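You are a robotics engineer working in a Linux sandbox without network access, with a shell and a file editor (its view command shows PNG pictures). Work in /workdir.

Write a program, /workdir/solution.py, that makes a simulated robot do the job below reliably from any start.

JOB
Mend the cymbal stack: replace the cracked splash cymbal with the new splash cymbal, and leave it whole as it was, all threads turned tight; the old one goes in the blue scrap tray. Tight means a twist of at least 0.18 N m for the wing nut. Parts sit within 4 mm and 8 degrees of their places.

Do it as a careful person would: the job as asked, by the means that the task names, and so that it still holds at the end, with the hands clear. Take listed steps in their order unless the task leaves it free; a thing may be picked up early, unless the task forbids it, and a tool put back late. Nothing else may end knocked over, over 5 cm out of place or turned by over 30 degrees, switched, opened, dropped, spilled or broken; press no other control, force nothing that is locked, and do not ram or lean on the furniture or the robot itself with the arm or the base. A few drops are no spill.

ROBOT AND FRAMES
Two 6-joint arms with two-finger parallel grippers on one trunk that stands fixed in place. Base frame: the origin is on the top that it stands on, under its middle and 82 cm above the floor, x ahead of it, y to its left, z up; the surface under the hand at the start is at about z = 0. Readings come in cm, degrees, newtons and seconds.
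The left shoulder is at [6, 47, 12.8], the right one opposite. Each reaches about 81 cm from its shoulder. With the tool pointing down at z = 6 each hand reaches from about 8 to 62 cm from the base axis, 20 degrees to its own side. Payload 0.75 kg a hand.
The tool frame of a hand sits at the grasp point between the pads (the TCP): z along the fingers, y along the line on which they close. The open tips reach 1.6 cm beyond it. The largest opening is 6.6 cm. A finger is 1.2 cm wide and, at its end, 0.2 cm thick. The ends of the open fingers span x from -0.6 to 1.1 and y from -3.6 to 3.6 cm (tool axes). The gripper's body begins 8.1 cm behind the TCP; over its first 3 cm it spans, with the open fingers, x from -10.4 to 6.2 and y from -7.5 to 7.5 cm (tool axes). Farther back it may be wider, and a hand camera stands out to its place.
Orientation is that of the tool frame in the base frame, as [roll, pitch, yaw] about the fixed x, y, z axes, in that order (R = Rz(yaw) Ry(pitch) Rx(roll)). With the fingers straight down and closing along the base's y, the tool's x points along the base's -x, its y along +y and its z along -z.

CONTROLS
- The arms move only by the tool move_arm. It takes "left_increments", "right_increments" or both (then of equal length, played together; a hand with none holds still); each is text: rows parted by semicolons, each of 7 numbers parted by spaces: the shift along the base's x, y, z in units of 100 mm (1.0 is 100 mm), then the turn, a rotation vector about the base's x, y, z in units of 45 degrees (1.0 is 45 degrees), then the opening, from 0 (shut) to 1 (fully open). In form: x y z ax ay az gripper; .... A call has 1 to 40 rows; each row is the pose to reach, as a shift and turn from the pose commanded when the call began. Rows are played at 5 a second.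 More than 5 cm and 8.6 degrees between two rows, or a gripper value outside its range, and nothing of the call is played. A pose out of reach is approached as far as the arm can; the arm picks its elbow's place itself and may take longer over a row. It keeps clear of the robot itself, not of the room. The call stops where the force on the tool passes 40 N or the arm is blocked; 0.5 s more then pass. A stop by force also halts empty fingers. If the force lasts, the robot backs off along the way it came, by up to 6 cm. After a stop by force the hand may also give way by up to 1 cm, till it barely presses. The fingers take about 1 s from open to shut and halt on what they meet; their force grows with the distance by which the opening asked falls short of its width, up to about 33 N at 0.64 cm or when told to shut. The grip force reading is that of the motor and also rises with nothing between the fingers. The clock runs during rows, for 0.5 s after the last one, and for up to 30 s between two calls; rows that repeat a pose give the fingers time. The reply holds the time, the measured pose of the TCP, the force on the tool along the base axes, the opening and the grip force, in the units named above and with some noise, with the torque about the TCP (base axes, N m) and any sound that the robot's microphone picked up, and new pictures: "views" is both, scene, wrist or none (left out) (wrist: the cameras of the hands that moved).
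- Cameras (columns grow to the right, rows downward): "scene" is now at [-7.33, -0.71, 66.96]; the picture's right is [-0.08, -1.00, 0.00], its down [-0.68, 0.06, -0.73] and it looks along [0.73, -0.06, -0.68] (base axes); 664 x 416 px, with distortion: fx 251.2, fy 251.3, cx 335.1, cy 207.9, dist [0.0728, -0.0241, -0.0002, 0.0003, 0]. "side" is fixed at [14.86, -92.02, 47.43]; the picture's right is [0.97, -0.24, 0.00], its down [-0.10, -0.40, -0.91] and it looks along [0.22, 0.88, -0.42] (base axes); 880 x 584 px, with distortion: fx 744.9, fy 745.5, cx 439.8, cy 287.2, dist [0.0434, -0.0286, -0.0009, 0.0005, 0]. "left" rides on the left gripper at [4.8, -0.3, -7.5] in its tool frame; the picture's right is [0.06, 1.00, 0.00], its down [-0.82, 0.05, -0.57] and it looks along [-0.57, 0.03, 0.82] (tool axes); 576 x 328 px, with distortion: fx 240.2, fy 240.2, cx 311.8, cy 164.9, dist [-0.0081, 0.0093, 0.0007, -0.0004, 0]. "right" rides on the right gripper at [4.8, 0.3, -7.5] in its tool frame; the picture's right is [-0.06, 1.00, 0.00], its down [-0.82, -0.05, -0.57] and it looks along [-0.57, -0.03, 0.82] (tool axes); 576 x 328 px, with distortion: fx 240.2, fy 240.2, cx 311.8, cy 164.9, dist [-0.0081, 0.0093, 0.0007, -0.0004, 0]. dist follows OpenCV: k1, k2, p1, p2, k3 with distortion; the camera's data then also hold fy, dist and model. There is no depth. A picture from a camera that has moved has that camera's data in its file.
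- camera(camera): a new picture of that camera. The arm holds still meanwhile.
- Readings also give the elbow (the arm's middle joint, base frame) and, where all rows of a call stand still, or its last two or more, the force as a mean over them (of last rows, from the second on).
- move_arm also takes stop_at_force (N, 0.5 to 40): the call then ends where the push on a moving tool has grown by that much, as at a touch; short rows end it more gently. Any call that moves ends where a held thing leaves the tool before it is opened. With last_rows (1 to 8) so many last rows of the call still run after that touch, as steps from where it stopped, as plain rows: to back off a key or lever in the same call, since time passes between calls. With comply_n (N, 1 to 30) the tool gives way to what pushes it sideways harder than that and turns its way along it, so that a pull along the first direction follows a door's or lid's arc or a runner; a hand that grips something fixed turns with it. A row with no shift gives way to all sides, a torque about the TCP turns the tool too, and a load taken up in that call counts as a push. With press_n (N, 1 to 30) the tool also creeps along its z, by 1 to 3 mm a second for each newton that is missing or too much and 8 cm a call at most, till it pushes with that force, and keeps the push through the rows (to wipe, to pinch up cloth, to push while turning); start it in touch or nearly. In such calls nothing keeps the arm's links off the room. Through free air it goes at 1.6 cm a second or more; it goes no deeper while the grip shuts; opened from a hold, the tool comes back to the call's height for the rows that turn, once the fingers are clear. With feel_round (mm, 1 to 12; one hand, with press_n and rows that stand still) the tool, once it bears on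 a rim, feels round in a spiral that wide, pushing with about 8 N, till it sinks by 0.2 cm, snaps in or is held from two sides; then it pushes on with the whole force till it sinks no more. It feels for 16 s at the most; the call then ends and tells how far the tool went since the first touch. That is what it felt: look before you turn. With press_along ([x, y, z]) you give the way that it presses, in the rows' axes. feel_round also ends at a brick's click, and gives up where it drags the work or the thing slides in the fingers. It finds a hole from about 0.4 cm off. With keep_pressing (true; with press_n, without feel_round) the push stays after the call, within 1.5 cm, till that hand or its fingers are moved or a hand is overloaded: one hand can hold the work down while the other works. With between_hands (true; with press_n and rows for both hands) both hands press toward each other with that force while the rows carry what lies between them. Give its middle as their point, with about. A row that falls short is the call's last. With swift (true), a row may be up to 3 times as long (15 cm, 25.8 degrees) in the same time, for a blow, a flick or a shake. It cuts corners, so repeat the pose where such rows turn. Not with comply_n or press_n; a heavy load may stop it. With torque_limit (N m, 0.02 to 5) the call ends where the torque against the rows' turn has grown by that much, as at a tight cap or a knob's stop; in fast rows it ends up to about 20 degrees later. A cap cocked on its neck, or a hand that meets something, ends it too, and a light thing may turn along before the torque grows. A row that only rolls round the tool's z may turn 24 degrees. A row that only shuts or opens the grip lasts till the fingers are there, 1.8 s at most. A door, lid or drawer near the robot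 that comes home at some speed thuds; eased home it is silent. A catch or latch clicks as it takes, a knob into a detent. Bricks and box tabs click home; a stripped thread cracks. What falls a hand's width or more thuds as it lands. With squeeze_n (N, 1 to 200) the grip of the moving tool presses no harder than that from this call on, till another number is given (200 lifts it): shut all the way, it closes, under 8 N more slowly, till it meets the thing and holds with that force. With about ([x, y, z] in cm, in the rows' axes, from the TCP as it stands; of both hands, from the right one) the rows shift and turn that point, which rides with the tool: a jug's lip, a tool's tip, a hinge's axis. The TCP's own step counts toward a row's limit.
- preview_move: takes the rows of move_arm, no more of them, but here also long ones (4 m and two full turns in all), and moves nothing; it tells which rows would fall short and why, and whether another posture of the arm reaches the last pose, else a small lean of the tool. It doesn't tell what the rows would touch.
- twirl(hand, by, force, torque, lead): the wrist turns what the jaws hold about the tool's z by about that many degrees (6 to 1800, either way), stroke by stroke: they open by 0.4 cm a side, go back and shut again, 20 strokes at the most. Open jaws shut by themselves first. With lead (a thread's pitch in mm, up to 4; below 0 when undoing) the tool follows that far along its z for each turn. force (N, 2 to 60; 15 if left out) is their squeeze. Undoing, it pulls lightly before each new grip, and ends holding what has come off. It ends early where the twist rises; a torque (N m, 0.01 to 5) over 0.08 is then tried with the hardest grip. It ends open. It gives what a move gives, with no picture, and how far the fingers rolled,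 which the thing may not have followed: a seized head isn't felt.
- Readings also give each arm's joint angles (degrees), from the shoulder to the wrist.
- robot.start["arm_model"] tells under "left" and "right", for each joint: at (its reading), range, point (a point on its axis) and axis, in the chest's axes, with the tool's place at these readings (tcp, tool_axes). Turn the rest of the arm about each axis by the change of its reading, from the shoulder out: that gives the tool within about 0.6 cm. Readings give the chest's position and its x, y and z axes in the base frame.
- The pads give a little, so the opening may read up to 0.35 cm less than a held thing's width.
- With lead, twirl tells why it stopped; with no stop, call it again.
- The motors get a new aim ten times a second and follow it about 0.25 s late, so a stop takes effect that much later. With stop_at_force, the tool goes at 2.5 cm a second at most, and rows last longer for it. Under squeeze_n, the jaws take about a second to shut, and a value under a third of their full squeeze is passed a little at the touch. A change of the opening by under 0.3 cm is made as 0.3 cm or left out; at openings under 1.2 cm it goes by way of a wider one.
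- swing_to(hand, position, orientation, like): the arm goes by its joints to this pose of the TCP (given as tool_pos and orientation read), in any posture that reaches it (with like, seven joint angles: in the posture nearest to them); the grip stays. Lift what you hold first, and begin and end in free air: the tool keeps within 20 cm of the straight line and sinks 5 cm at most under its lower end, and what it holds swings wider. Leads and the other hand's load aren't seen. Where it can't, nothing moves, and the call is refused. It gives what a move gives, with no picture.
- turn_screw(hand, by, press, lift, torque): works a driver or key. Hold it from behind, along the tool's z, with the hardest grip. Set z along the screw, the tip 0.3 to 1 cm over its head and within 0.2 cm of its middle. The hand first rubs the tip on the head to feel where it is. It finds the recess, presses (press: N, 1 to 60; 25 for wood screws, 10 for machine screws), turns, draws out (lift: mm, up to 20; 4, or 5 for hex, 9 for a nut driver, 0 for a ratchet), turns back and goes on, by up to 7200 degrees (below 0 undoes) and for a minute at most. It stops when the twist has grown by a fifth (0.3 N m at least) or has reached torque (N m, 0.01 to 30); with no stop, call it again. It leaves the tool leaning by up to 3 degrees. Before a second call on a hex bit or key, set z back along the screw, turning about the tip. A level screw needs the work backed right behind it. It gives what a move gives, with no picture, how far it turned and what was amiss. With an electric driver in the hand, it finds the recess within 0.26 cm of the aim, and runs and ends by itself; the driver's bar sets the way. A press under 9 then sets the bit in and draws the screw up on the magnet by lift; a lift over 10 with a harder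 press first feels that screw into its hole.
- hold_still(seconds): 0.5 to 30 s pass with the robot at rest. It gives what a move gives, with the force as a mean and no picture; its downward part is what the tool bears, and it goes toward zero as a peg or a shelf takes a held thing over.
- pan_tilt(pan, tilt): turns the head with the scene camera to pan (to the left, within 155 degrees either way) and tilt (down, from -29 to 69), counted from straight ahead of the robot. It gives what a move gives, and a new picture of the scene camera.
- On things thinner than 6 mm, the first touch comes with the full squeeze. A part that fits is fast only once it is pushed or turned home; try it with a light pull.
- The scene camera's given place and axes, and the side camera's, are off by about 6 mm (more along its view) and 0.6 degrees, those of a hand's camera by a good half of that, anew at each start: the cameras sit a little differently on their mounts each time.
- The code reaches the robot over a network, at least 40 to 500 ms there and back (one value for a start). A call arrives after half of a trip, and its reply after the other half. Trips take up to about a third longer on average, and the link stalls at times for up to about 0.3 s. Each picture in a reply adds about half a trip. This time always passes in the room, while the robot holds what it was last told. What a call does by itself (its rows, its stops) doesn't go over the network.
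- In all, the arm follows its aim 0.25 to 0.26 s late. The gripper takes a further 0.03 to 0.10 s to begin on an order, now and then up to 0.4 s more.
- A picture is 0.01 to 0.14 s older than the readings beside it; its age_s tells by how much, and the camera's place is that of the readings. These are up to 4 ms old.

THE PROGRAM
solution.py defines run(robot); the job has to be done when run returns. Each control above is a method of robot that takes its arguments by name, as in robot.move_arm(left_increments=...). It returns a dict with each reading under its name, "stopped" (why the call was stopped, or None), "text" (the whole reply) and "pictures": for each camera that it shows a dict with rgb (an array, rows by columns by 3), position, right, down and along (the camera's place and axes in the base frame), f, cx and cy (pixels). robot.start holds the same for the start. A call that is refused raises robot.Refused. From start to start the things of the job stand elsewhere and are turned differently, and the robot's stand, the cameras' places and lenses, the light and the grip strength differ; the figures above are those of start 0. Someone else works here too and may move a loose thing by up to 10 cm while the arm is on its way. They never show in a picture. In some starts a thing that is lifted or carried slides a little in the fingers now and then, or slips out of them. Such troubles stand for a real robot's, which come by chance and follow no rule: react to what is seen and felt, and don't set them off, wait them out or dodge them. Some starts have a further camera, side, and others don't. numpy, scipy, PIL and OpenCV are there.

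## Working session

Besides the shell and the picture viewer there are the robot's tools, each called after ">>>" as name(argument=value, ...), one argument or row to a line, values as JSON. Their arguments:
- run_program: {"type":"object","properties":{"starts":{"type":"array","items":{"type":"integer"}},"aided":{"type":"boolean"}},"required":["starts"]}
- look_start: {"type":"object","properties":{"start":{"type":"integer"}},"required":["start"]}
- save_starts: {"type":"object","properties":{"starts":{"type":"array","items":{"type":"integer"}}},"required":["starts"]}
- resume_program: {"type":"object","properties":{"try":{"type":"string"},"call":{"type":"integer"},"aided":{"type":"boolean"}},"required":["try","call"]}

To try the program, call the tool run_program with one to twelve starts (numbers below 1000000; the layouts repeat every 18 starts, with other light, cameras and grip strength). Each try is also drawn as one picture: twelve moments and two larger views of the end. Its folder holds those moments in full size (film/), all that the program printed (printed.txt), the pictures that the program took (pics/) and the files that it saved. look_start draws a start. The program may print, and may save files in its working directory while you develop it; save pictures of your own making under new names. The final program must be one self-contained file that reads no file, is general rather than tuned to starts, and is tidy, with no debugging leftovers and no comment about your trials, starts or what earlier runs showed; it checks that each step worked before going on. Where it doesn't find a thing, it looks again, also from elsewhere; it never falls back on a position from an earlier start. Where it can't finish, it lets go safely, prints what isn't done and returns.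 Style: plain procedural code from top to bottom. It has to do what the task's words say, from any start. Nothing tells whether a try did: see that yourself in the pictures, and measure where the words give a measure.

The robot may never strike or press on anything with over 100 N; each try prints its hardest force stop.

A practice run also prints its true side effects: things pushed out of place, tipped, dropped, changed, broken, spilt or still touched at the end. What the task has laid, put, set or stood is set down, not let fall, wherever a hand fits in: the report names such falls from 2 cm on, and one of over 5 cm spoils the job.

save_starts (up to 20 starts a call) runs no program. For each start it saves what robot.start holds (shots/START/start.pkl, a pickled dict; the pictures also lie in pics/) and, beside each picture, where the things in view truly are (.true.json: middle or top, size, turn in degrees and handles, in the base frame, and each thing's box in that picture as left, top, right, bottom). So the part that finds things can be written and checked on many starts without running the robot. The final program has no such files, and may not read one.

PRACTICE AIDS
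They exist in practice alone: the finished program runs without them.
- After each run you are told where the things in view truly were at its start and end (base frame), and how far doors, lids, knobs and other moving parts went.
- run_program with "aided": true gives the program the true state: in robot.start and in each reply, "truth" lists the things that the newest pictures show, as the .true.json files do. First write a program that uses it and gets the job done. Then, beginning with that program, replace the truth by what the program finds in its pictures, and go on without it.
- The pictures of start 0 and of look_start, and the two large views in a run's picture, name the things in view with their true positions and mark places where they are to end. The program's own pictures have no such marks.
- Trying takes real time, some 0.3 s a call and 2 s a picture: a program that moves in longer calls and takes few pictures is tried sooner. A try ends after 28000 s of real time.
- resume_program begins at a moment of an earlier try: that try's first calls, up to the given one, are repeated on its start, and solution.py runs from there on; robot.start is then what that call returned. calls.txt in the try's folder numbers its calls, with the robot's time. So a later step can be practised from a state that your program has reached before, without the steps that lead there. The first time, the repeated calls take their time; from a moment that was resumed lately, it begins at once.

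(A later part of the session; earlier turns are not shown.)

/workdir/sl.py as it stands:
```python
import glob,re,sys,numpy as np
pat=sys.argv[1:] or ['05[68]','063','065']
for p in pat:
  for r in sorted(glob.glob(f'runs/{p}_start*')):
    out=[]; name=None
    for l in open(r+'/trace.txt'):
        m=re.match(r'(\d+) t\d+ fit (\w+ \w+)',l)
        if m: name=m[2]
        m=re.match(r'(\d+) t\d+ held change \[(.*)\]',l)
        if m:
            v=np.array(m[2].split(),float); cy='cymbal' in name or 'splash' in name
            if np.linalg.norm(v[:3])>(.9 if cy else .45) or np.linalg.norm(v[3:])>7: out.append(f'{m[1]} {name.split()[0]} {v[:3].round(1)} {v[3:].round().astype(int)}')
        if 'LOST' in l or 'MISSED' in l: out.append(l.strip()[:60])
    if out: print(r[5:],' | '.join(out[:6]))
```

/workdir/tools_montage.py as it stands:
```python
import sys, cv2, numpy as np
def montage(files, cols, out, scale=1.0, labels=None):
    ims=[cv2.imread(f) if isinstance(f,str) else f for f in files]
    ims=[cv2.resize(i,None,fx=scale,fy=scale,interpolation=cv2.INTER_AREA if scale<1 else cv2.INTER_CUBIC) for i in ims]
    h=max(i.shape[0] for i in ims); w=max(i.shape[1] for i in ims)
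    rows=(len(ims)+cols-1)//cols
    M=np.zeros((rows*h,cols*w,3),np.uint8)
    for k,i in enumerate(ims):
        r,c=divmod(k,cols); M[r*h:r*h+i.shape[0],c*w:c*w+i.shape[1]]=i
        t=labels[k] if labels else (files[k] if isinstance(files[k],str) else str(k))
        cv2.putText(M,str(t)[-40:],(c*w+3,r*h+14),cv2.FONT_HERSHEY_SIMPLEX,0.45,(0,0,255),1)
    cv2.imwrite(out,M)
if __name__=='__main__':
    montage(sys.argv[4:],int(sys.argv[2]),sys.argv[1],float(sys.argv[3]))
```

>>> run_program(
  starts=[124,125,126,127,128,129,130,131,132,133,134,135],
  aided=true,
)

```text
start 124: the program ran to its end; ended at 954 s after 475 calls; force stops 0; side effects: none; picture: runs/067_start124/film.png
truly, at the start (base frame, cm): new splash cymbal middle [34.3, 21.0, 5.4], turned -90.0 degrees; bell cymbal middle [33.3, -5.0, 10.0], turned -90.0 degrees; wing nut middle [33.3, -5.0, 12.4], turned -90.0 degrees; cracked splash cymbal middle [33.3, -5.0, 7.2], turned -90.0 degrees; scrap top [30.8, -30.0, 1.2], turned -90.0 degrees; blue scrap tray middle [30.8, -30.0, 2.2], turned -90.0 degrees; cymbal stand middle [33.3, -5.0, 6.9], turned -90.0 degrees; cymbal board middle [30.8, -5.5, 3.8], turned -90.0 degrees; cymbal leaflet middle [57.7, -3.8, 13.3], turned -92.0 degrees
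truly, at the end (base frame, cm): new splash cymbal middle [33.3, -4.9, 7.2], turned -82.0 degrees; thick felt middle [33.3, -5.0, 9.5], turned -176.0 degrees; bell cymbal middle [33.3, -5.1, 10.0], turned -86.0 degrees; wing nut middle [33.3, -5.0, 12.3], turned -121.0 degrees; cracked splash cymbal middle [29.4, -29.5, 2.4], turned -109.0 degrees; scrap top [30.8, -30.0, 1.2], turned -90.0 degrees; blue scrap tray middle [30.8, -30.0, 2.2], turned -90.0 degrees; cymbal stand middle [33.3, -5.0, 6.9], turned -90.0 degrees; cymbal board middle [30.8, -5.5, 3.8], turned -90.0 degrees
Done: the new splash is on the stack, the wing nut is tight, the cracked splash is in the tray.

start 125: the program ran to its end; ended at 1100 s after 459 calls; force stops 0; side effects: none; picture: runs/067_start125/film.png
truly, at the start (base frame, cm): new splash cymbal middle [34.3, 31.0, 5.4], turned -90.0 degrees; bell cymbal middle [33.3, 5.0, 10.0], turned -90.0 degrees; wing nut middle [33.3, 5.0, 12.4], turned -90.0 degrees; cracked splash cymbal middle [33.3, 5.0, 7.2], turned -90.0 degrees; scrap top [30.8, -20.0, 1.2], turned -90.0 degrees; cymbal stand middle [33.3, 5.0, 6.9], turned -90.0 degrees; cymbal board middle [30.8, 4.5, 3.8], turned -90.0 degrees; blue scrap tray middle [30.8, -20.0, 2.2], turned -90.0 degrees; cymbal leaflet middle [56.4, 4.1, 13.3], turned -90.0 degrees
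truly, at the end (base frame, cm): new splash cymbal middle [33.2, 5.1, 7.2], turned -59.0 degrees; bell cymbal middle [33.2, 4.9, 10.0], turned -77.0 degrees; wing nut middle [33.3, 5.0, 12.3], turned -52.0 degrees; cracked splash cymbal middle [32.2, -20.2, 2.4], turned -53.0 degrees; scrap top [30.8, -20.0, 1.2], turned -90.0 degrees; blue scrap tray middle [30.8, -20.0, 2.2], turned -90.0 degrees; cymbal stand middle [33.3, 5.0, 6.9], turned -90.0 degrees; cymbal board middle [30.8, 4.5, 3.8], turned -90.0 degrees
Done: the new splash is on the stack, the wing nut is tight, the cracked splash is in the tray.

start 126: the program ran to its end; ended at 1247 s after 533 calls; force stops 0; side effects: none; picture: runs/067_start126/film.png
truly, at the start (base frame, cm): new splash cymbal middle [39.3, 16.0, 5.4], turned -90.0 degrees; bell cymbal middle [38.3, -10.0, 10.0], turned -90.0 degrees; wing nut middle [38.3, -10.0, 12.4], turned -90.0 degrees; cracked splash cymbal middle [38.3, -10.0, 7.2], turned -90.0 degrees; scrap top [35.8, -35.0, 1.2], turned -90.0 degrees; blue scrap tray middle [35.8, -35.0, 2.2], turned -90.0 degrees; cymbal stand middle [38.3, -10.0, 6.9], turned -90.0 degrees; cymbal board middle [35.8, -10.5, 3.8], turned -90.0 degrees; cymbal leaflet middle [61.7, -15.8, 13.3], turned -88.0 degrees
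truly, at the end (base frame, cm): new splash cymbal middle [38.2, -9.9, 7.2], turned -101.0 degrees; thick felt middle [38.3, -10.1, 9.5], turned -165.0 degrees; bell cymbal middle [38.3, -10.2, 10.0], turned -144.0 degrees; wing nut middle [38.3, -10.0, 12.3], turned 50.0 degrees; cracked splash cymbal middle [34.3, -35.5, 2.4], turned -124.0 degrees; scrap top [35.8, -35.0, 1.2], turned -90.0 degrees; blue scrap tray middle [35.8, -35.0, 2.2], turned -90.0 degrees; cymbal stand middle [38.3, -10.0, 6.9], turned -90.0 degrees; cymbal board middle [35.8, -10.5, 3.8], turned -90.0 degrees
Setback: the red felt is not where it was.
Setback: the left arm has no room for the next move.
Setback: the red felt slipped out of the fingers.
Done: the new splash is on the stack, the wing nut is tight, the cracked splash is in the tray.

start 127: the program ran to its end; ended at 1123 s after 485 calls; force stops 0; side effects: none; picture: runs/067_start127/film.png
truly, at the start (base frame, cm): new splash cymbal middle [39.3, 36.0, 5.4], turned -90.0 degrees; bell cymbal middle [38.3, 10.0, 10.0], turned -90.0 degrees; wing nut middle [38.3, 10.0, 12.4], turned -90.0 degrees; cracked splash cymbal middle [38.3, 10.0, 7.2], turned -90.0 degrees; scrap top [35.8, -15.0, 1.2], turned -90.0 degrees; blue scrap tray middle [35.8, -15.0, 2.2], turned -90.0 degrees; cymbal stand middle [38.3, 10.0, 6.9], turned -90.0 degrees; cymbal board middle [35.8, 9.5, 3.8], turned -90.0 degrees; cymbal leaflet middle [62.7, 6.3, 13.3], turned -89.0 degrees
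truly, at the end (base frame, cm): new splash cymbal middle [38.2, 10.1, 7.2], turned -51.0 degrees; bell cymbal middle [38.2, 10.0, 10.0], turned -78.0 degrees; wing nut middle [38.3, 10.0, 12.3], turned 132.0 degrees; cracked splash cymbal middle [34.3, -15.9, 2.4], turned -124.0 degrees; scrap top [35.8, -15.0, 1.2], turned -90.0 degrees; blue scrap tray middle [35.8, -15.0, 2.2], turned -90.0 degrees; cymbal stand middle [38.3, 10.0, 6.9], turned -90.0 degrees; cymbal board middle [35.8, 9.5, 3.8], turned -90.0 degrees
Setback: the wing nut is not where it was.
Done: the new splash is on the stack, the wing nut is tight, the cracked splash is in the tray.

start 128: the program ran to its end; ended at 1011 s after 471 calls; force stops 0; side effects: none; picture: runs/067_start128/film.png
truly, at the start (base frame, cm): new splash cymbal middle [29.3, 26.0, 5.4], turned -90.0 degrees; bell cymbal middle [28.3, 0.0, 10.0], turned -90.0 degrees; wing nut middle [28.3, 0.0, 12.4], turned -90.0 degrees; cracked splash cymbal middle [28.3, 0.0, 7.2], turned -90.0 degrees; scrap top [25.8, -25.0, 1.2], turned -90.0 degrees; cymbal stand middle [28.3, 0.0, 6.9], turned -90.0 degrees; blue scrap tray middle [25.8, -25.0, 2.2], turned -90.0 degrees; cymbal leaflet middle [52.1, -0.6, 13.3], turned -90.0 degrees; cymbal board middle [25.8, -0.5, 3.8], turned -90.0 degrees
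truly, at the end (base frame, cm): new splash cymbal middle [28.3, 0.2, 7.2], turned -34.0 degrees; bell cymbal middle [28.2, 0.0, 10.0], turned -76.0 degrees; wing nut middle [28.3, 0.0, 12.3], turned 116.0 degrees; cracked splash cymbal middle [27.2, -24.9, 2.4], turned -60.0 degrees; scrap top [25.8, -25.0, 1.2], turned -90.0 degrees; blue scrap tray middle [25.8, -25.0, 2.2], turned -90.0 degrees
Done: the new splash is on the stack, the wing nut is tight, the cracked splash is in the tray.

start 129: the program ran to its end; ended at 1004 s after 498 calls; force stops 0; side effects: none; picture: runs/067_start129/film.png
truly, at the start (base frame, cm): new splash cymbal middle [39.3, 21.0, 5.4], turned -90.0 degrees; bell cymbal middle [38.3, -5.0, 10.0], turned -90.0 degrees; wing nut middle [38.3, -5.0, 12.4], turned -90.0 degrees; cracked splash cymbal middle [38.3, -5.0, 7.2], turned -90.0 degrees; scrap top [35.8, -30.0, 1.2], turned -90.0 degrees; cymbal stand middle [38.3, -5.0, 6.9], turned -90.0 degrees; blue scrap tray middle [35.8, -30.0, 2.2], turned -90.0 degrees; cymbal board middle [35.8, -5.5, 3.8], turned -90.0 degrees; cymbal leaflet middle [62.1, -7.3, 13.3], turned -87.0 degrees
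truly, at the end (base frame, cm): new splash cymbal middle [38.2, -4.9, 7.2], turned -59.0 degrees; thick felt middle [38.3, -5.1, 9.5], turned -137.0 degrees; bell cymbal middle [38.2, -5.1, 10.0], turned -87.0 degrees; wing nut middle [38.2, -5.0, 12.3], turned -127.0 degrees; cracked splash cymbal middle [37.2, -29.9, 2.4], turned -63.0 degrees; scrap top [35.8, -30.0, 1.2], turned -90.0 degrees; blue scrap tray middle [35.8, -30.0, 2.2], turned -90.0 degrees; cymbal stand middle [38.2, -5.0, 6.9], turned -90.0 degrees
Setback: the wing nut has moved.
Done: the new splash is on the stack, the wing nut is tight, the cracked splash is in the tray.

start 130: the program ran to its end; ended at 1086 s after 454 calls; force stops 0; side effects: none; picture: runs/067_start130/film.png
truly, at the start (base frame, cm): new splash cymbal middle [29.3, 26.0, 5.4], turned -90.0 degrees; bell cymbal middle [28.3, 0.0, 10.0], turned -90.0 degrees; wing nut middle [28.3, 0.0, 12.4], turned -90.0 degrees; cracked splash cymbal middle [28.3, 0.0, 7.2], turned -90.0 degrees; scrap top [25.8, -25.0, 1.2], turned -90.0 degrees; cymbal stand middle [28.3, 0.0, 6.9], turned -90.0 degrees; cymbal leaflet middle [52.8, 3.2, 13.3], turned -92.0 degrees; cymbal board middle [25.8, -0.5, 3.8], turned -90.0 degrees; blue scrap tray middle [25.8, -25.0, 2.2], turned -90.0 degrees
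truly, at the end (base frame, cm): new splash cymbal middle [28.3, 0.2, 7.2], turned -85.0 degrees; thick felt middle [28.3, 0.1, 9.5], turned 146.0 degrees; bell cymbal middle [28.3, -0.1, 10.0], turned -75.0 degrees; wing nut middle [28.3, 0.0, 12.3], turned 67.0 degrees; cracked splash cymbal middle [27.3, -24.7, 2.4], turned -74.0 degrees; scrap top [25.9, -25.0, 1.2], turned -90.0 degrees; blue scrap tray middle [25.9, -25.0, 2.2], turned -90.0 degrees
Done: the new splash is on the stack, the wing nut is tight, the cracked splash is in the tray.

start 131: the program ran to its end; ended at 1106 s after 489 calls; force stops 0; side effects: none; picture: runs/067_start131/film.png
truly, at the start (base frame, cm): new splash cymbal middle [29.3, 26.0, 5.4], turned -90.0 degrees; bell cymbal middle [28.3, 0.0, 10.0], turned -90.0 degrees; wing nut middle [28.3, 0.0, 12.4], turned -90.0 degrees; cracked splash cymbal middle [28.3, 0.0, 7.2], turned -90.0 degrees; scrap top [25.8, -25.0, 1.2], turned -90.0 degrees; cymbal leaflet middle [51.4, 3.1, 13.3], turned -89.0 degrees; cymbal stand middle [28.3, 0.0, 6.9], turned -90.0 degrees; cymbal board middle [25.8, -0.5, 3.8], turned -90.0 degrees; blue scrap tray middle [25.8, -25.0, 2.2], turned -90.0 degrees
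truly, at the end (base frame, cm): new splash cymbal middle [28.3, 0.1, 7.2], turned -85.0 degrees; thick felt middle [28.3, 0.1, 9.5], turned 148.0 degrees; bell cymbal middle [28.4, 0.1, 10.0], turned -75.0 degrees; wing nut middle [28.3, 0.0, 12.3], turned 66.0 degrees; cracked splash cymbal middle [27.2, -24.5, 2.4], turned -70.0 degrees; scrap top [25.8, -25.0, 1.2], turned -90.0 degrees; blue scrap tray middle [25.8, -25.0, 2.2], turned -90.0 degrees
Done: the new splash is on the stack, the wing nut is tight, the cracked splash is in the tray.

start 132: the program ran to its end; ended at 1043 s after 477 calls; force stops 0; side effects: none; picture: runs/067_start132/film.png
truly, at the start (base frame, cm): new splash cymbal middle [29.3, 26.0, 5.4], turned -90.0 degrees; bell cymbal middle [28.3, 0.0, 10.0], turned -90.0 degrees; wing nut middle [28.3, 0.0, 12.4], turned -90.0 degrees; cracked splash cymbal middle [28.3, 0.0, 7.2], turned -90.0 degrees; scrap top [25.8, -25.0, 1.2], turned -90.0 degrees; blue scrap tray middle [25.8, -25.0, 2.2], turned -90.0 degrees; cymbal stand middle [28.3, 0.0, 6.9], turned -90.0 degrees; cymbal leaflet middle [51.3, -0.6, 13.3], turned -89.0 degrees; cymbal board middle [25.8, -0.5, 3.8], turned -90.0 degrees
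truly, at the end (base frame, cm): new splash cymbal middle [28.3, 0.1, 7.2], turned -34.0 degrees; thick felt middle [28.3, 0.0, 9.5], turned 130.0 degrees; bell cymbal middle [28.2, -0.1, 10.0], turned -76.0 degrees; wing nut middle [28.3, 0.0, 12.3], turned 68.0 degrees; cracked splash cymbal middle [27.2, -24.9, 2.4], turned -62.0 degrees; scrap top [25.8, -25.0, 1.2], turned -90.0 degrees; blue scrap tray middle [25.8, -25.0, 2.2], turned -90.0 degrees
Done: the new splash is on the stack, the wing nut is tight, the cracked splash is in the tray.

start 133: the program ran to its end; ended at 1055 s after 485 calls; force stops 0; side effects: none; picture: runs/067_start133/film.png
truly, at the start (base frame, cm): new splash cymbal middle [29.3, 26.0, 5.4], turned -90.0 degrees; bell cymbal middle [28.3, 0.0, 10.0], turned -90.0 degrees; wing nut middle [28.3, 0.0, 12.4], turned -90.0 degrees; cracked splash cymbal middle [28.3, 0.0, 7.2], turned -90.0 degrees; scrap top [25.8, -25.0, 1.2], turned -90.0 degrees; blue scrap tray middle [25.8, -25.0, 2.2], turned -90.0 degrees; cymbal leaflet middle [52.1, -7.0, 13.3], turned -90.0 degrees; cymbal stand middle [28.3, 0.0, 6.9], turned -90.0 degrees; cymbal board middle [25.8, -0.5, 3.8], turned -90.0 degrees
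truly, at the end (base frame, cm): new splash cymbal middle [28.3, 0.2, 7.2], turned -34.0 degrees; bell cymbal middle [28.3, 0.2, 10.0], turned -84.0 degrees; wing nut middle [28.3, 0.1, 12.3], turned 126.0 degrees; cracked splash cymbal middle [27.2, -26.1, 2.4], turned -51.0 degrees; scrap top [25.8, -25.0, 1.2], turned -90.0 degrees; blue scrap tray middle [25.8, -25.0, 2.2], turned -90.0 degrees
Done: the new splash is on the stack, the wing nut is tight, the cracked splash is in the tray.

start 134: the program ran to its end; ended at 1071 s after 469 calls; force stops 0; side effects: none; picture: runs/067_start134/film.png
truly, at the start (base frame, cm): new splash cymbal middle [29.3, 26.0, 5.4], turned -90.0 degrees; bell cymbal middle [28.3, 0.0, 10.0], turned -90.0 degrees; wing nut middle [28.3, 0.0, 12.4], turned -90.0 degrees; cracked splash cymbal middle [28.3, 0.0, 7.2], turned -90.0 degrees; scrap top [25.8, -25.0, 1.2], turned -90.0 degrees; cymbal leaflet middle [52.1, -8.5, 13.3], turned -87.0 degrees; cymbal stand middle [28.3, 0.0, 6.9], turned -90.0 degrees; cymbal board middle [25.8, -0.5, 3.8], turned -90.0 degrees; blue scrap tray middle [25.8, -25.0, 2.2], turned -90.0 degrees
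truly, at the end (base frame, cm): new splash cymbal middle [28.3, 0.1, 7.2], turned -66.0 degrees; bell cymbal middle [28.3, -0.1, 10.0], turned -75.0 degrees; wing nut middle [28.3, 0.0, 12.3], turned 114.0 degrees; cracked splash cymbal middle [27.3, -25.2, 2.4], turned -55.0 degrees; scrap top [25.8, -25.0, 1.2], turned -90.0 degrees; blue scrap tray middle [25.8, -25.0, 2.2], turned -90.0 degrees
Done: the new splash is on the stack, the wing nut is tight, the cracked splash is in the tray.

start 135: the program ran to its end; ended at 1032 s after 523 calls; force stops 0; side effects: none; picture: runs/067_start135/film.png
truly, at the start (base frame, cm): new splash cymbal middle [29.3, 26.0, 5.4], turned -90.0 degrees; bell cymbal middle [28.3, 0.0, 10.0], turned -90.0 degrees; wing nut middle [28.3, 0.0, 12.4], turned -90.0 degrees; cracked splash cymbal middle [28.3, 0.0, 7.2], turned -90.0 degrees; scrap top [25.8, -25.0, 1.2], turned -90.0 degrees; cymbal leaflet middle [53.1, -11.0, 13.3], turned -91.0 degrees; cymbal stand middle [28.3, 0.0, 6.9], turned -90.0 degrees; blue scrap tray middle [25.8, -25.0, 2.2], turned -90.0 degrees; cymbal board middle [25.8, -0.5, 3.8], turned -90.0 degrees
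truly, at the end (base frame, cm): new splash cymbal middle [28.2, 0.2, 7.2], turned -45.0 degrees; bell cymbal middle [28.3, 0.1, 10.0], turned -75.0 degrees; wing nut middle [28.2, 0.1, 12.3], turned 80.0 degrees; cracked splash cymbal middle [27.3, -24.9, 2.4], turned -60.0 degrees; scrap top [25.8, -25.0, 1.2], turned -90.0 degrees; blue scrap tray middle [25.8, -25.0, 2.2], turned -90.0 degrees
Done: the new splash is on the stack, the wing nut is tight, the cracked splash is in the tray.
```

```bash
cd /workdir; cp -r src old/src_0950; ./tr 067_start126 "STEP|MISSED|LOST|plan|shut|guesses|held change|fit red" 200 | sed -n 28,110p; python sl.py 067 | cut -c1-250
```

```text
174 t460 fit felt [-13.03   0.85   4.83] [-2.15  0.24 34.11] share=0.59 n=65 miss=0.59
174 t460 fit felt [-12.95   0.92   4.78] [-1.8   0.13 33.73] share=0.71 n=84 miss=0.52
174 t460 fit felt [-12.94   0.91   4.78] [-1.56  0.23 33.78] share=0.76 n=80 miss=0.49
174 t460 fit felt [-12.93   0.92   4.77] [-1.25  0.32 33.74] share=0.82 n=88 miss=0.43
174 t460 fit felt [-12.92   0.93   4.77] [-0.84  0.42 33.33] share=0.93 n=97 miss=0.32
174 t460 fit felt [-12.88   0.96   4.74] [-0.3   0.3  32.91] share=0.99 n=98 miss=0.17
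174 t460 fit felt [-12.83   0.99   4.71] [ 0.    0.11 32.81] share=0.99 n=101 miss=0.20
174 t460 fit felt [-12.8    1.     4.69] [-0.02 -0.03 32.8 ] share=0.94 n=103 miss=0.32
174 t460 fit felt [-12.79   1.     4.69] [ 0.05  0.07 32.76] share=0.82 n=83 miss=0.42
174 t460 held change [ 0.03 -0.   -0.05  0.18  0.38 -0.18]
179 t469 fit felt [-13.01   0.99   0.81] [ 0.32  0.28 33.31] share=0.96 n=144 miss=0.21
179 t469 STEP ['cracked'] lost [] held ['bell', None]
179 t469 plan right {'room': (3.1913841802373515), 'azimuth': 90, 'pitch': 18, 'roll': 90}
187 t488 shut cracked 0.19 29.40
188 t495 STEP [] lost [] held ['bell', 'cracked']
189 t495 held change [ 0.04 -0.06 -0.02  0.21 -0.18  0.63]
190 t495 plan right {'room': (1.5018475874620731), 'azimuth': 70}
192 t502 held change [ 0.03  0.01  0.05 -0.32 -0.07  0.33]
193 t502 plan right {'room': (1.5872445870674337), 'azimuth': 70}
205 t532 STEP [] lost [] held ['bell', None]
205 t532 plan left {'room': (8.277364401608137), 'azimuth': 80}
210 t548 held change [-0.15  0.15  0.25 -0.98 -1.72  2.16]
213 t561 shut bell 0.17 29.20
215 t566 plan right {'room': (4.535583435471821)}
216 t572 plan left {'room': (1.381453428885395), 'azimuth': -60, 'pitch': 26, 'roll': 90}
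223 t587 shut new 0.15 29.30
224 t593 plan left {'room': (2.045274548985214)}
227 t599 held change [ 0.02 -0.14  0.32  0.86  0.02  0.08]
234 t611 held change [ 0.04 -0.05  0.    0.05  0.08  0.09]
239 t623 STEP ['new'] lost [] held [None, 'bell']
239 t623 plan left {'room': (2.7672956592220697), 'spin': (-44.19349653912798), 'opening': 0.787878787878788}
243 t636 fit felt [-13.33   1.86   0.72] [ 4.55  8.   33.24] share=0.25 n=38 miss=0.67
243 t636 MISSED the felt is not where it was
243 t636 STEP ['new'] lost ['felt'] held [None, 'bell']
246 t643 guesses [(0.65, [-7.3, 8.2, 0.8]), (0.2, [-9.1, 10.3, 0.8])]
246 t643 fit felt [-7.38  8.02  0.71] [ 0.61  0.72 -0.  ] share=0.84 n=111 miss=0.30
246 t643 STEP ['new'] lost [] held [None, 'bell']
246 t643 plan left {'room': 1.5, 'spin': (-42.93211075040145), 'opening': 0.787878787878788}
249 t653 fit felt [-7.33  7.91  0.69] [-1.03  0.45 -0.01] share=0.91 n=124 miss=0.29
252 t661 shut felt 3.03 1.60
254 t664 fit felt [-9.12  9.62  5.84] [ -1.89  -3.34 -42.83] share=0.85 n=56 miss=0.41
254 t664 fit felt [-9.15  9.59  5.93] [ -1.47  -2.94 -42.77] share=0.60 n=45 miss=0.67
254 t664 fit felt [-9.04  9.53  5.94] [ -3.07  -6.14 -42.42] share=0.63 n=53 miss=0.60
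254 t664 fit felt [-9.05  9.53  5.92] [ -2.99  -6.06 -42.39] share=0.74 n=55 miss=0.51
254 t664 fit felt [-9.02  9.52  5.93] [ -3.25  -6.9  -42.39] share=0.82 n=62 miss=0.44
254 t664 fit felt [-9.01  9.52  5.92] [ -3.34  -7.01 -42.41] share=0.88 n=61 miss=0.38
254 t664 fit felt [-9.05  9.56  5.84] [ -2.63  -5.45 -42.59] share=0.87 n=61 miss=0.32
254 t664 fit felt [-9.1   9.6   5.78] [ -2.02  -3.81 -42.62] share=0.88 n=65 miss=0.28
254 t664 fit felt [-9.14  9.63  5.72] [ -1.63  -2.53 -42.69] share=0.89 n=67 miss=0.31
254 t664 fit felt [-9.16  9.64  5.71] [ -1.63  -1.97 -42.7 ] share=0.91 n=63 miss=0.37
254 t664 held change [ 0.21  0.03 -0.06  0.32  4.24 -0.17]
254 t664 plan left {'room': 0.6}
254 t664 MISSED the left arm has no room for the next move
254 t664 plan left {'room': (3.426205968929251), 'azimuth': (-25.86628519680481)}
256 t672 fit felt [-12.87   0.97   5.1 ] [ -0.73  -3.84 -24.6 ] share=0.89 n=58 miss=0.36
256 t672 fit felt [-12.79   0.95   5.36] [ -1.65  -4.46 -23.34] share=0.57 n=59 miss=0.65
256 t672 fit felt [-12.76   0.94   5.35] [ -1.45  -5.4  -24.45] share=0.63 n=69 miss=0.62
256 t672 fit felt [-12.75   0.93   5.32] [ -1.24  -5.93 -24.82] share=0.64 n=65 miss=0.58
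256 t672 fit felt [-12.76   0.92   5.27] [ -1.44  -6.41 -24.58] share=0.72 n=75 miss=0.51
256 t672 fit felt [-12.75   0.92   5.23] [ -1.41  -6.82 -24.41] share=0.80 n=78 miss=0.44
256 t672 fit felt [-12.81   0.93   5.12] [ -1.29  -5.65 -24.49] share=0.93 n=71 miss=0.27
256 t672 fit felt [-12.93   1.     5.  ] [ -0.29  -2.14 -24.57] share=0.92 n=68 miss=0.21
256 t672 fit felt [-12.99   1.02   4.94] [  0.01  -0.59 -24.6 ] share=0.92 n=69 miss=0.24
256 t672 fit felt [-13.01   1.02   4.92] [  0.06  -0.13 -24.66] share=0.91 n=63 miss=0.30
256 t672 held change [ 0.08 -0.    0.    0.05  1.81 -0.21]
262 t682 fit felt [-13.28   1.19   0.65] [ -0.18  -0.28 -24.39] share=1.00 n=112 miss=0.17
262 t682 STEP ['new'] lost [] held [None, 'bell']
262 t682 plan left {'room': (2.649741242504038), 'spin': (13.333396438699804), 'opening': 0.787878787878788}
265 t693 fit felt [-13.36   1.23   0.74] [  0.01   0.3  -24.39] share=0.97 n=147 miss=0.19
269 t702 shut felt 3.15 2.20
271 t706 fit felt [-16.74   2.09   4.9 ] [  0.51   2.49 -10.54] share=0.87 n=86 miss=0.32
271 t706 fit felt [-16.82   2.06   4.91] [  0.54   2.56 -10.83] share=0.76 n=91 miss=0.52
271 t706 fit felt [-16.86   2.07   4.93] [  0.34   2.96 -10.68] share=0.80 n=101 miss=0.46
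271 t706 fit felt [-16.84   2.08   4.93] [  0.32   2.95 -10.61] share=0.81 n=88 miss=0.42
271 t706 fit felt [-16.8    2.09   4.92] [  0.44   2.79 -10.6 ] share=0.89 n=97 miss=0.38
271 t706 fit felt [-16.76   2.09   4.91] [  0.52   2.64 -10.58] share=0.90 n=95 miss=0.31
271 t706 fit felt [-16.72   2.08   4.9 ] [  0.41   2.47 -10.57] share=0.86 n=85 miss=0.35
271 t706 fit felt [-16.7    2.07   4.89] [  0.29   2.43 -10.54] share=0.84 n=84 miss=0.37
271 t706 fit felt [-16.67   2.06   4.89] [  0.28   2.41 -10.51] share=0.81 n=87 miss=0.42
271 t706 fit felt [-16.69   2.06   4.89] [  0.45   2.5  -10.64] share=0.76 n=74 miss=0.47
271 t706 held change [ 0.01  0.    0.12  0.42  2.35 -0.72]
271 t706 plan left {'room': (4.0945025547605365)}
272 t712 LOST felt 0.00 [28.2  -8.76 10.81]
067_start124 143 wing [-0.1  0.1  0. ] [0 0 7]
067_start126 145 wing [-0. -0. -0.] [0 0 8] | 243 t636 MISSED the red felt is not where it was | 254 t664 MISSED the left arm has no room for the next move | 272 t712 LOST red felt 0.00 [28.2  -8.76 10.81] | 272 t712 MISSED the red felt slipped out o
067_start127 216 bell [-0.4  0.   0.8] [-1 -1  0] | 298 t758 MISSED the wing nut is not where it was
067_start129 300 t670 MISSED the wing nut has moved
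067_start130 281 wing [ 0.2  0.  -0.4] [-1  3 -1]
067_start133 267 bell [-0.8  0.4  0.1] [-1 -2 -1]
```

```bash
cd /workdir && ./tr 067_start126 "STEP|MISSED|LOST|plan|shut|guesses|held change" 200 | awk '$1>=271 && $1<=300'; ls runs/067_start126/ | grep -E "^n_027|^n_028" | head -20; cat ov.py | head -80
```

```text
271 t706 held change [ 0.01  0.    0.12  0.42  2.35 -0.72]
271 t706 plan left {'room': (4.0945025547605365)}
272 t712 LOST felt 0.00 [28.2  -8.76 10.81]
272 t712 MISSED the felt slipped out of the fingers
272 t712 STEP ['new'] lost ['felt'] held [None, 'bell']
276 t718 guesses [(1.15, [-13.5, 1.6, 0.8]), (0.62, [-13.2, 1.6, 0.8]), (0.45, [-14.7, 4.3, 0.8]), (0.14, [-13.2, 4.3, 0.8])]
276 t718 STEP ['new'] lost [] held [None, 'bell']
276 t718 plan left {'room': (2.5025877333816884), 'spin': (-31.329742610529188), 'opening': 0.787878787878788}
281 t730 shut felt 3.09 2.80
283 t733 held change [-0.01  0.02  0.04  0.04 -0.32  0.25]
283 t733 plan left {'room': (4.889890738192328)}
286 t741 held change [ 0.    0.02  0.   -0.25 -0.17  0.53]
289 t746 held change [ 0.01  0.   -0.01  0.02  0.    0.03]
293 t756 STEP ['new', 'felt'] lost [] held [None, 'bell']
294 t762 plan right {'room': (2.1242329980686607)}
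300 t780 held change [-0.43  0.17  0.04 -1.83 -2.49  1.9 ]
n_0271_26_held.pkl
n_0276_27_again.pkl
n_0278_28_again.pkl
n_0283_29_held.pkl
n_0286_30_held.pkl
n_0289_31_held.pkl
import sys,pickle,glob,numpy as np,cv2
sys.path.insert(0,'/workdir')
from tools_montage import montage
import solution as S
from solution import *
from types import SimpleNamespace
np.set_printoptions(precision=2,suppress=True,linewidth=200)
def cell_of(run,tag):
    f=(glob.glob(f'/workdir/runs/{run}*/c_{tag}.pkl')+glob.glob(f'/workdir/runs/{run}*/c_{tag}_*.pkl'))[0]
    return SimpleNamespace(**pickle.load(open(f,'rb'))[1])
def views(run,tag): return [pickle.load(open(f,'rb')) for f in sorted(glob.glob(f'/workdir/runs/{run}/d_*_{tag}.pkl'))]
def crop(view,centre,radius,pts=(),size=460,gamma=.8,colors=((255,0,255),(0,255,0),(255,255,0),(0,0,255))):
    c=project(view,np.asarray(centre,float)); r=radius*view.focal[0]/carry(inverse(view.pose),centre)[2]
    k=size/(2*r); M=np.array([[k,0,size/2-k*c[0]],[0,k,size/2-k*c[1]]])
    im=cv2.warpAffine((np.clip(view.shade,0,1)**gamma*255).astype(np.uint8)[:,:,::-1].copy(),M,(size,size),flags=cv2.INTER_CUBIC)
    for i,P in enumerate(pts):
        P=np.asarray(P); P=P[:,0] if P.ndim==3 else P
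        if len(P)==0: continue
        for u,v in project(view,P)*k+M[:,2]:
            if abs(u)<5000 and abs(v)<5000: cv2.circle(im,(int(round(u)),int(round(v))),1,colors[i%len(colors)],-1)
    return im
def sheet(ims,cols,out='/workdir/v/m.png'):
    h=max(i.shape[0] for i in ims); w=max(i.shape[1] for i in ims)
    rows=-(-len(ims)//cols); M=np.zeros((rows*h,cols*w,3),np.uint8)
    for i,im in enumerate(ims): M[i//cols*h:i//cols*h+im.shape[0],i%cols*w:i%cols*w+im.shape[1]]=im
    cv2.imwrite(out,M)
def triangulate(vs,pixels):
    A=np.zeros((3,3));b=np.zeros(3)
    for v,p in zip(vs,pixels):
        d=ray_through(v,p); P=np.eye(3)-np.outer(d,d); A+=P; b+=P@v.pose[:3,3]
    return np.linalg.solve(A,b)
def uncrop(view,centre,radius,px,size=460):
    c=project(view,np.asarray(centre,float)); r=radius*view.focal[0]/carry(inverse(view.pose),centre)[2]
    return c+(np.asarray(px,float)%size-size/2)*2*r/size
def load(run):
    f=open(f'/workdir/runs/{run}/log.pkl','rb'); L=[]
    while True:
        try: L.append(pickle.load(f))
        except EOFError: return L
def noted(f):
    v,name,pose,t,board=pickle.load(open(f,'rb')); v=SimpleNamespace(**v); v.shade=v.shade.astype(np.float32)/255; v.light=v.shade**2.2
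    return v,name,pose,t,board
def show_notes(files,cols=4,size=340,whole=False):
    c=SimpleNamespace(); set_up_parts(c); ims=[]
    for f in files:
        v,name,pose,t,board=noted(f); part=next(p for p in c.parts if p.name==name)
        if pose is None or whole:
            im=(np.clip(v.shade,0,1)**.8*255).astype(np.uint8)[:,:,::-1].copy()
            if pose is not None:
                for u,w in project(v,outline_of(v,part,pose)[:,0]): cv2.circle(im,(int(u),int(w)),1,(255,0,255),-1)
            im=cv2.resize(im,(size,size*im.shape[0]//im.shape[1]),interpolation=cv2.INTER_AREA)
        else: im=crop(v,carry(pose,UP*part.height/2),part.radius*1.45,[outline_of(v,part,pose)],size)
        cv2.putText(im,'/'.join(f.split('/')[-2:])[4:-4],(3,12),0,.42,(255,255,255),1); ims.append(im)
    sheet(ims,cols)

def ray_through(view, pixel):
    flat = cv2.undistortPoints(((np.asarray(pixel, float) - view.middle) / view.focal).reshape(1, 1, 2),
                               np.eye(3), view.lens)
    return view.pose[:3, :3] @ unit(np.r_[flat.ravel(), 1])


def point_at_height(view, pixel, height):
    ray = ray_through(view, pixel)
    return view.pose[:3, 3] + ray * (height - view.pose[2, 3]) / ray[2]
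```

```bash
cd /workdir && cat sl.py; for r in 056 058 065; do python sl.py $r | cut -c1-330; done
```

```text
import glob,re,sys,numpy as np
pat=sys.argv[1:] or ['05[68]','063','065']
for p in pat:
  for r in sorted(glob.glob(f'runs/{p}_start*')):
    out=[]; name=None
    for l in open(r+'/trace.txt'):
        m=re.match(r'(\d+) t\d+ fit (\w+ \w+)',l)
        if m: name=m[2]
        m=re.match(r'(\d+) t\d+ held change \[(.*)\]',l)
        if m:
            v=np.array(m[2].split(),float); cy='cymbal' in name or 'splash' in name
            if np.linalg.norm(v[:3])>(.9 if cy else .45) or np.linalg.norm(v[3:])>7: out.append(f'{m[1]} {name.split()[0]} {v[:3].round(1)} {v[3:].round().astype(int)}')
        if 'LOST' in l or 'MISSED' in l: out.append(l.strip()[:60])
    if out: print(r[5:],' | '.join(out[:6]))
056_start10 291 bell [-0.2  1.5 -0.3] [-10  -1  -2] | 298 t762 MISSED the bell cymbal did not go over the rod | 322 wing [0.4 0.  0.3] [-1  5  1]
056_start14 239 t557 MISSED the cracked splash does not lie flat in the  | 239 t557 MISSED the right arm has no room for the next move | 239 t557 MISSED the right arm has no room for the next move | 239 t557 MISSED the right arm has no room for the next move | 239 t557 MISSED the right arm has no room for the next move | 239 t55
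056_start3 236 bell [1.1 0.1 0.4] [-1  4  0] | 326 wing [ 0.1 -0.1  0.5] [ 3 -5  1]
056_start4 210 t473 MISSED the cracked splash does not lie flat in the  | 210 t473 MISSED the right arm has no room for the next move | 210 t473 MISSED the right arm has no room for the next move | 210 t473 MISSED the right arm has no room for the next move | 210 t473 MISSED the right arm has no room for the next move | 210 t473
058_start0 268 bell [ 0.3  1.3 -0.6] [-9  1  2] | 275 t666 MISSED the bell cymbal did not go over the rod
058_start20 268 bell [ 0.3  1.1 -0.4] [-7  0  5]
058_start22 265 bell [ 0.3  1.1 -0.4] [-6  0  5] | 285 wing [ 0.4  0.  -0.4] [0 5 0]
058_start23 285 wing [ 0.8 -0.1  1.6] [1 7 0]
058_start24 274 t642 MISSED the red felt did not stay where it was set
058_start25 218 new [1.2 0.  0.3] [ 0  4 -1]
058_start27 284 wing [ 0.3 -0.  -0.4] [2 3 3]
065_start114 149 t336 LOST wing nut 0.00 [22.74 -2.48 27.16] | 149 t336 MISSED the wing nut slipped out of the fingers
065_start115 149 wing [-0.1 -0.   0.8] [0 1 0] | 227 new [-1.2 -0.   0. ] [ 0 -5  2] | 297 wing [ 0.4  0.1 -0.5] [-2  5 -1] | 304 t726 MISSED the wing nut did not go over the rod | 318 wing [ 0.3 -0.  -0.5] [-1  6 -2] | 322 wing [ 0.9 -0.   0.4] [1 2 2]
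065_start118 209 bell [0.6 0.  0.8] [0 2 1] | 304 wing [0.4 0.  1.7] [ 0 -1 -1] | 311 wing [-0.4 -0.1  0.4] [ 2 -6 -3]
065_start119 172 red [0.3 0.  0.3] [0 5 1] | 246 red [0.3 0.  0.5] [0 2 0] | 286 wing [0.6 0.  0.8] [0 6 0]
065_start120 158 wing [-0.  -0.   1.1] [ 0 -3  0] | 222 bell [-0.6  0.1  0.8] [-1 -2  1]
065_start122 148 wing [0.1 0.  0.5] [-1 -4 -2] | 268 bell [-1.1  0.2  0.7] [-1 -4  2] | 282 t683 MISSED the wing nut is not where it was | 295 wing [-0.5 -0.1  1. ] [ 2 -6  1] | 299 wing [ 0.8  0.1 -0.1] [-2  9 -3]
```

```bash
cd /workdir && sed -n 1,200p src/d_see.py; ls runs/065_start114 | grep -E "^n_|^c_" | tail -30
```

```text
# ------------------------------------------------------------------------------------ seeing

def given_pose(picture):
    return pose_of(picture["position"], axes_from(picture["along"], np.asarray(picture["right"], float)))


def view_of(picture, pose):
    shade = picture["rgb"].astype(np.float32) / 255
    return SimpleNamespace(
        pose=pose, focal=np.array([picture["f"], picture.get("fy", picture["f"])]),
        middle=np.array([picture["cx"], picture["cy"]]), lens=np.asarray(picture.get("dist", np.zeros(5)), float),
        shade=cv2.GaussianBlur(shade, (0, 0), 0.7), light=cv2.GaussianBlur(shade ** 2.2, (0, 0), 0.7),
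        covered=np.zeros(shade.shape[:2], np.uint8))


def project(view, points):
    x, y, z = np.moveaxis(carry(inverse(view.pose), points), -1, 0)
    x, y = x / np.maximum(z, 0.01), y / np.maximum(z, 0.01)
    k1, k2, p1, p2, k3 = view.lens
    r2 = np.minimum(x * x + y * y, 3.0)
    scale = 1 + r2 * (k1 + r2 * (k2 + r2 * k3))
    bent = [x * scale + 2 * p1 * x * y + p2 * (r2 + 2 * x * x), y * scale + p1 * (r2 + 2 * y * y) + 2 * p2 * x * y]
    return np.stack(bent, axis=-1) * view.focal + view.middle


def cover(view, points, margin):
    """Marks the part of the picture that these points span as not to be used."""
    points = points[carry(inverse(view.pose), points)[:, 2] > 0.8]
    if len(points) > 2:
        hull = cv2.convexHull(np.clip(project(view, points), -3000, 3000).round().astype(np.int32))
        cv2.fillConvexPoly(view.covered, hull, 1)
        cv2.polylines(view.covered, [hull], True, 1, 2 * margin)


def cover_robot(cell, view, own=None):
    for arm in cell.arms.values():
        tool = true_tool(arm)
        for side in (1, -1):
            cover(view, carry(tool, finger_points(arm.width, side)), 4 if arm is own else 2)
        if arm is not own:
            cover(view, carry(tool, HAND_POINTS[:20]), 2)
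            cover(view, carry(tool, HAND_POINTS[20:]), 2)
            joints = chain(arm, arm.angles)[1]
            box = 3.0 * np.array(list(product((-1, 1), repeat=3)))
            for first, last in ((1, 2), (2, 4)):
                cover(view, np.vstack([joints[first] + box, joints[last] + box]), 2)


def look(cell, name):
    """A new picture, with the camera's true pose as well as it is known."""
    picture = cell.robot.camera(camera=name)["pictures"][name]
    arm = cell.arms.get(name)
    if arm:
        read = given_pose(picture) @ inverse(arm.mount)
        miss = difference(read, chain(arm, arm.angles)[0])
        slope = jacobian(arm, arm.angles)
        arm.angles = arm.angles + np.linalg.solve(slope.T @ slope + 0.01 * np.eye(6), slope.T @ miss)
        view = view_of(picture, true_camera(arm, arm.angles, arm.errors))
        view.angles = arm.angles
    else:
        view = view_of(picture, cell.head_error @ given_pose(picture))
    cover_robot(cell, view, arm)
    return view


def sample(image, pixels):
    flat = pixels.reshape(-1, 2).astype(np.float32)
    padded = np.vstack([flat, np.zeros((-len(flat) % 1000, 2), np.float32)]).reshape(-1, 1000, 2)
    values = cv2.remap(image, padded, None, cv2.INTER_LINEAR, borderMode=cv2.BORDER_CONSTANT)
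    return values.reshape(len(padded) * 1000, -1)[:len(flat)].reshape(*pixels.shape[:-1], -1)


def in_sight(view, points):
    pixels = project(view, points)
    size = np.array(view.covered.shape[::-1])
    seen = ((pixels > 3) & (pixels < size - 4)).all(axis=-1) & (carry(inverse(view.pose), points)[..., 2] > 1)
    columns, rows = np.moveaxis(np.clip(pixels, 0, size - 1).round().astype(int), -1, 0)
    return seen & (view.covered[rows, columns] == 0)


# An outline is an array of points on edges, each paired with a point a little farther along.

def ring(pose, radius, height=0.0, count=90):
    angles = np.linspace(0, 2 * np.pi, count, endpoint=False)[:, None] + [0, 0.01 / radius]
    return carry(pose, np.stack([radius * np.cos(angles), radius * np.sin(angles), height + 0 * angles], axis=-1))


def segment(first, last, count):
    first, last = np.asarray(first, float), np.asarray(last, float)
    shares = (np.arange(count)[:, None] + 0.5) / count + [0, 0.01 / np.linalg.norm(last - first)]
    return first + shares[..., None] * (last - first)


def rectangle(pose, size, height, count):
    x, y = size[0] / 2, size[1] / 2
    sides = [segment((x * s, -y * s, height), (x * s, y * s, height), count) for s in (1, -1)]
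    sides += [segment((x * s, y * s, height), (-x * s, y * s, height), count) for s in (1, -1)]
    return carry(pose, np.vstack(sides))


def behind_disc(eye, points, pose, radius):
    eye, points = carry(inverse(pose), eye), carry(inverse(pose), points)
    share = -eye[2] / (points[:, 2] - eye[2] + 1e-9)
    hits = eye + share[:, None] * (points - eye)
    return (share > 0) & (share < 0.99) & (np.hypot(hits[:, 0], hits[:, 1]) < radius)


def behind_solid(eye, points, solid):
    rate = (points - eye) @ solid.planes[:, :3].T
    share = -(solid.planes[:, :3] @ eye + solid.planes[:, 3] + 0.04) / (rate + 1e-12)
    return np.where(rate < 0, share, 0).max(axis=1) < np.minimum(np.where(rate < 0, 1, share).min(axis=1), 1)


def behind_part(eye, points, part, pose):
    if part.is_cymbal:
        return behind_disc(eye, points, pose, part.radius) | behind_disc(
            eye, points, pose @ pose_of(UP * 0.7 * part.height), 3.2)
    eye, points = carry(inverse(pose), eye), carry(inverse(pose), points)
    return np.any([behind_solid(eye, points, solid) for solid in part.solids], axis=0)


def unhidden(cell, view, outline, but=None):
    """Drops the points that lie behind a part."""
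    for part in cell.parts:
        pose = pose_now(cell, part)
        if pose is not None and part is not but:
            outline = outline[~behind_part(view.pose[:3, 3], outline[:, 0], part, pose)]
    return outline


def silhouette(eye, solid):
    rays = solid.corners - eye
    flat = rays @ axes_from(rays.mean(axis=0), np.array([0.31, 0.57, 0.76]))
    loop = solid.corners[ConvexHull(flat[:, :2] / flat[:, 2:]).vertices]
    return np.vstack([segment(a, b, 1 + int(np.linalg.norm(b - a) / 0.25)) for a, b in zip(loop, np.roll(loop, 1, axis=0))])


def outline_of(view, part, pose):
    """The edges that the part would show at this pose."""
    if part.is_cymbal:
        return ring(pose, part.radius, count=150)
    eye = carry(inverse(pose), view.pose[:3, 3])
    edges = np.vstack([silhouette(eye, solid) for solid in part.solids] + [part.creases])
    edges = edges[np.sort(np.unique((edges[:, 0] / 0.08).round(), axis=0, return_index=True)[1])]
    return carry(pose, edges[~behind_part(eye, edges[:, 0], part, np.eye(4))])


def holder_of(cell, part):
    return next((arm for arm in cell.arms.values() if arm.held is part), None)


def pose_now(cell, part):
    holder = holder_of(cell, part)
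    return true_tool(holder) @ part.in_hand if holder else part.pose


def pixels_and_normals(view, outline):
    pixels = project(view, outline)
    along = pixels[..., 1, :] - pixels[..., 0, :]
    along /= np.linalg.norm(along, axis=-1, keepdims=True) + 1e-12
    return pixels[..., 0, :], along[..., ::-1] * [1, -1]


def edge_directions(view, blur):
    """Per pixel, the doubled direction of the edge there, as a vector of length up to 1."""
    tone = cv2.GaussianBlur(np.log(view.shade + 0.08), (0, 0), blur)
    gx, gy = cv2.Sobel(tone, -1, 1, 0) / 8, cv2.Sobel(tone, -1, 0, 1) / 8
    energy = (gx * gx + gy * gy).sum(axis=2)
    gain = np.minimum(np.sqrt(energy) * blur / 0.12, 1) / (energy + 1e-9) * (view.covered == 0)
    return np.dstack([(gx * gx - gy * gy).sum(axis=2) * gain, 2 * (gx * gy).sum(axis=2) * gain]).astype(np.float32)


def agreement(field, pixels, normals):
    """How well outlines (along the last axis) lie on edges of their own direction."""
    found = sample(field, pixels)
    x, y = normals[..., 0], normals[..., 1]
    along = found[..., 0] * (x * x - y * y) + found[..., 1] * 2 * x * y
    return (along + along * along / (np.linalg.norm(found, axis=-1) + 1e-6) - 0.5 * np.linalg.norm(found, axis=-1)).sum(-1)


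def moved_points(points, changes, pivot):
    """The points after each of many small motions."""
    turns = np.radians(changes[:, 3:]).reshape(-1, *[1] * (points.ndim - 1), 3)
    once = np.cross(turns, points - pivot)
    return points + changes[:, :3].reshape(turns.shape) + once + np.cross(turns, once) / 2


def search_outline(view, outline, spread, pivot):
    """The motion, among many likely ones, that lays the outline best on the picture's edges."""
    chance = np.random.default_rng(0)
    outline = outline[::max(1, len(outline) // 160)]
    root = np.linalg.cholesky(spread + 1e-8 * np.eye(6))
    draws = chance.normal(size=(2500, 6)) * 1.2
    for blur, width in ((3.5, 0.35), (2.5, 0.18), (2.0, 0.08), (1.5, 0)):
        scores = agreement(edge_directions(view, blur),
                           *pixels_and_normals(view, moved_points(outline, draws @ root.T, pivot)))
        best = draws[np.argsort(0.1 * (draws ** 2).sum(axis=1) - scores)[:25]]
        draws = np.vstack([best, np.repeat(best, 24, axis=0) + chance.normal(size=(600, 6)) * width])
    return root @ best[0]

c_148_332.9.pkl
c_149_336.1.pkl
c_60_147.7.pkl
n_0062_1_again.pkl
n_0148_2_held.pkl
n_0153_3_again.pkl
n_0155_4_again.pkl
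n_0157_5_again.pkl
n_0159_6_again.pkl
n_0162_7_again.pkl
n_0164_8_again.pkl
n_0166_9_again.pkl
n_0168_10_again.pkl
```

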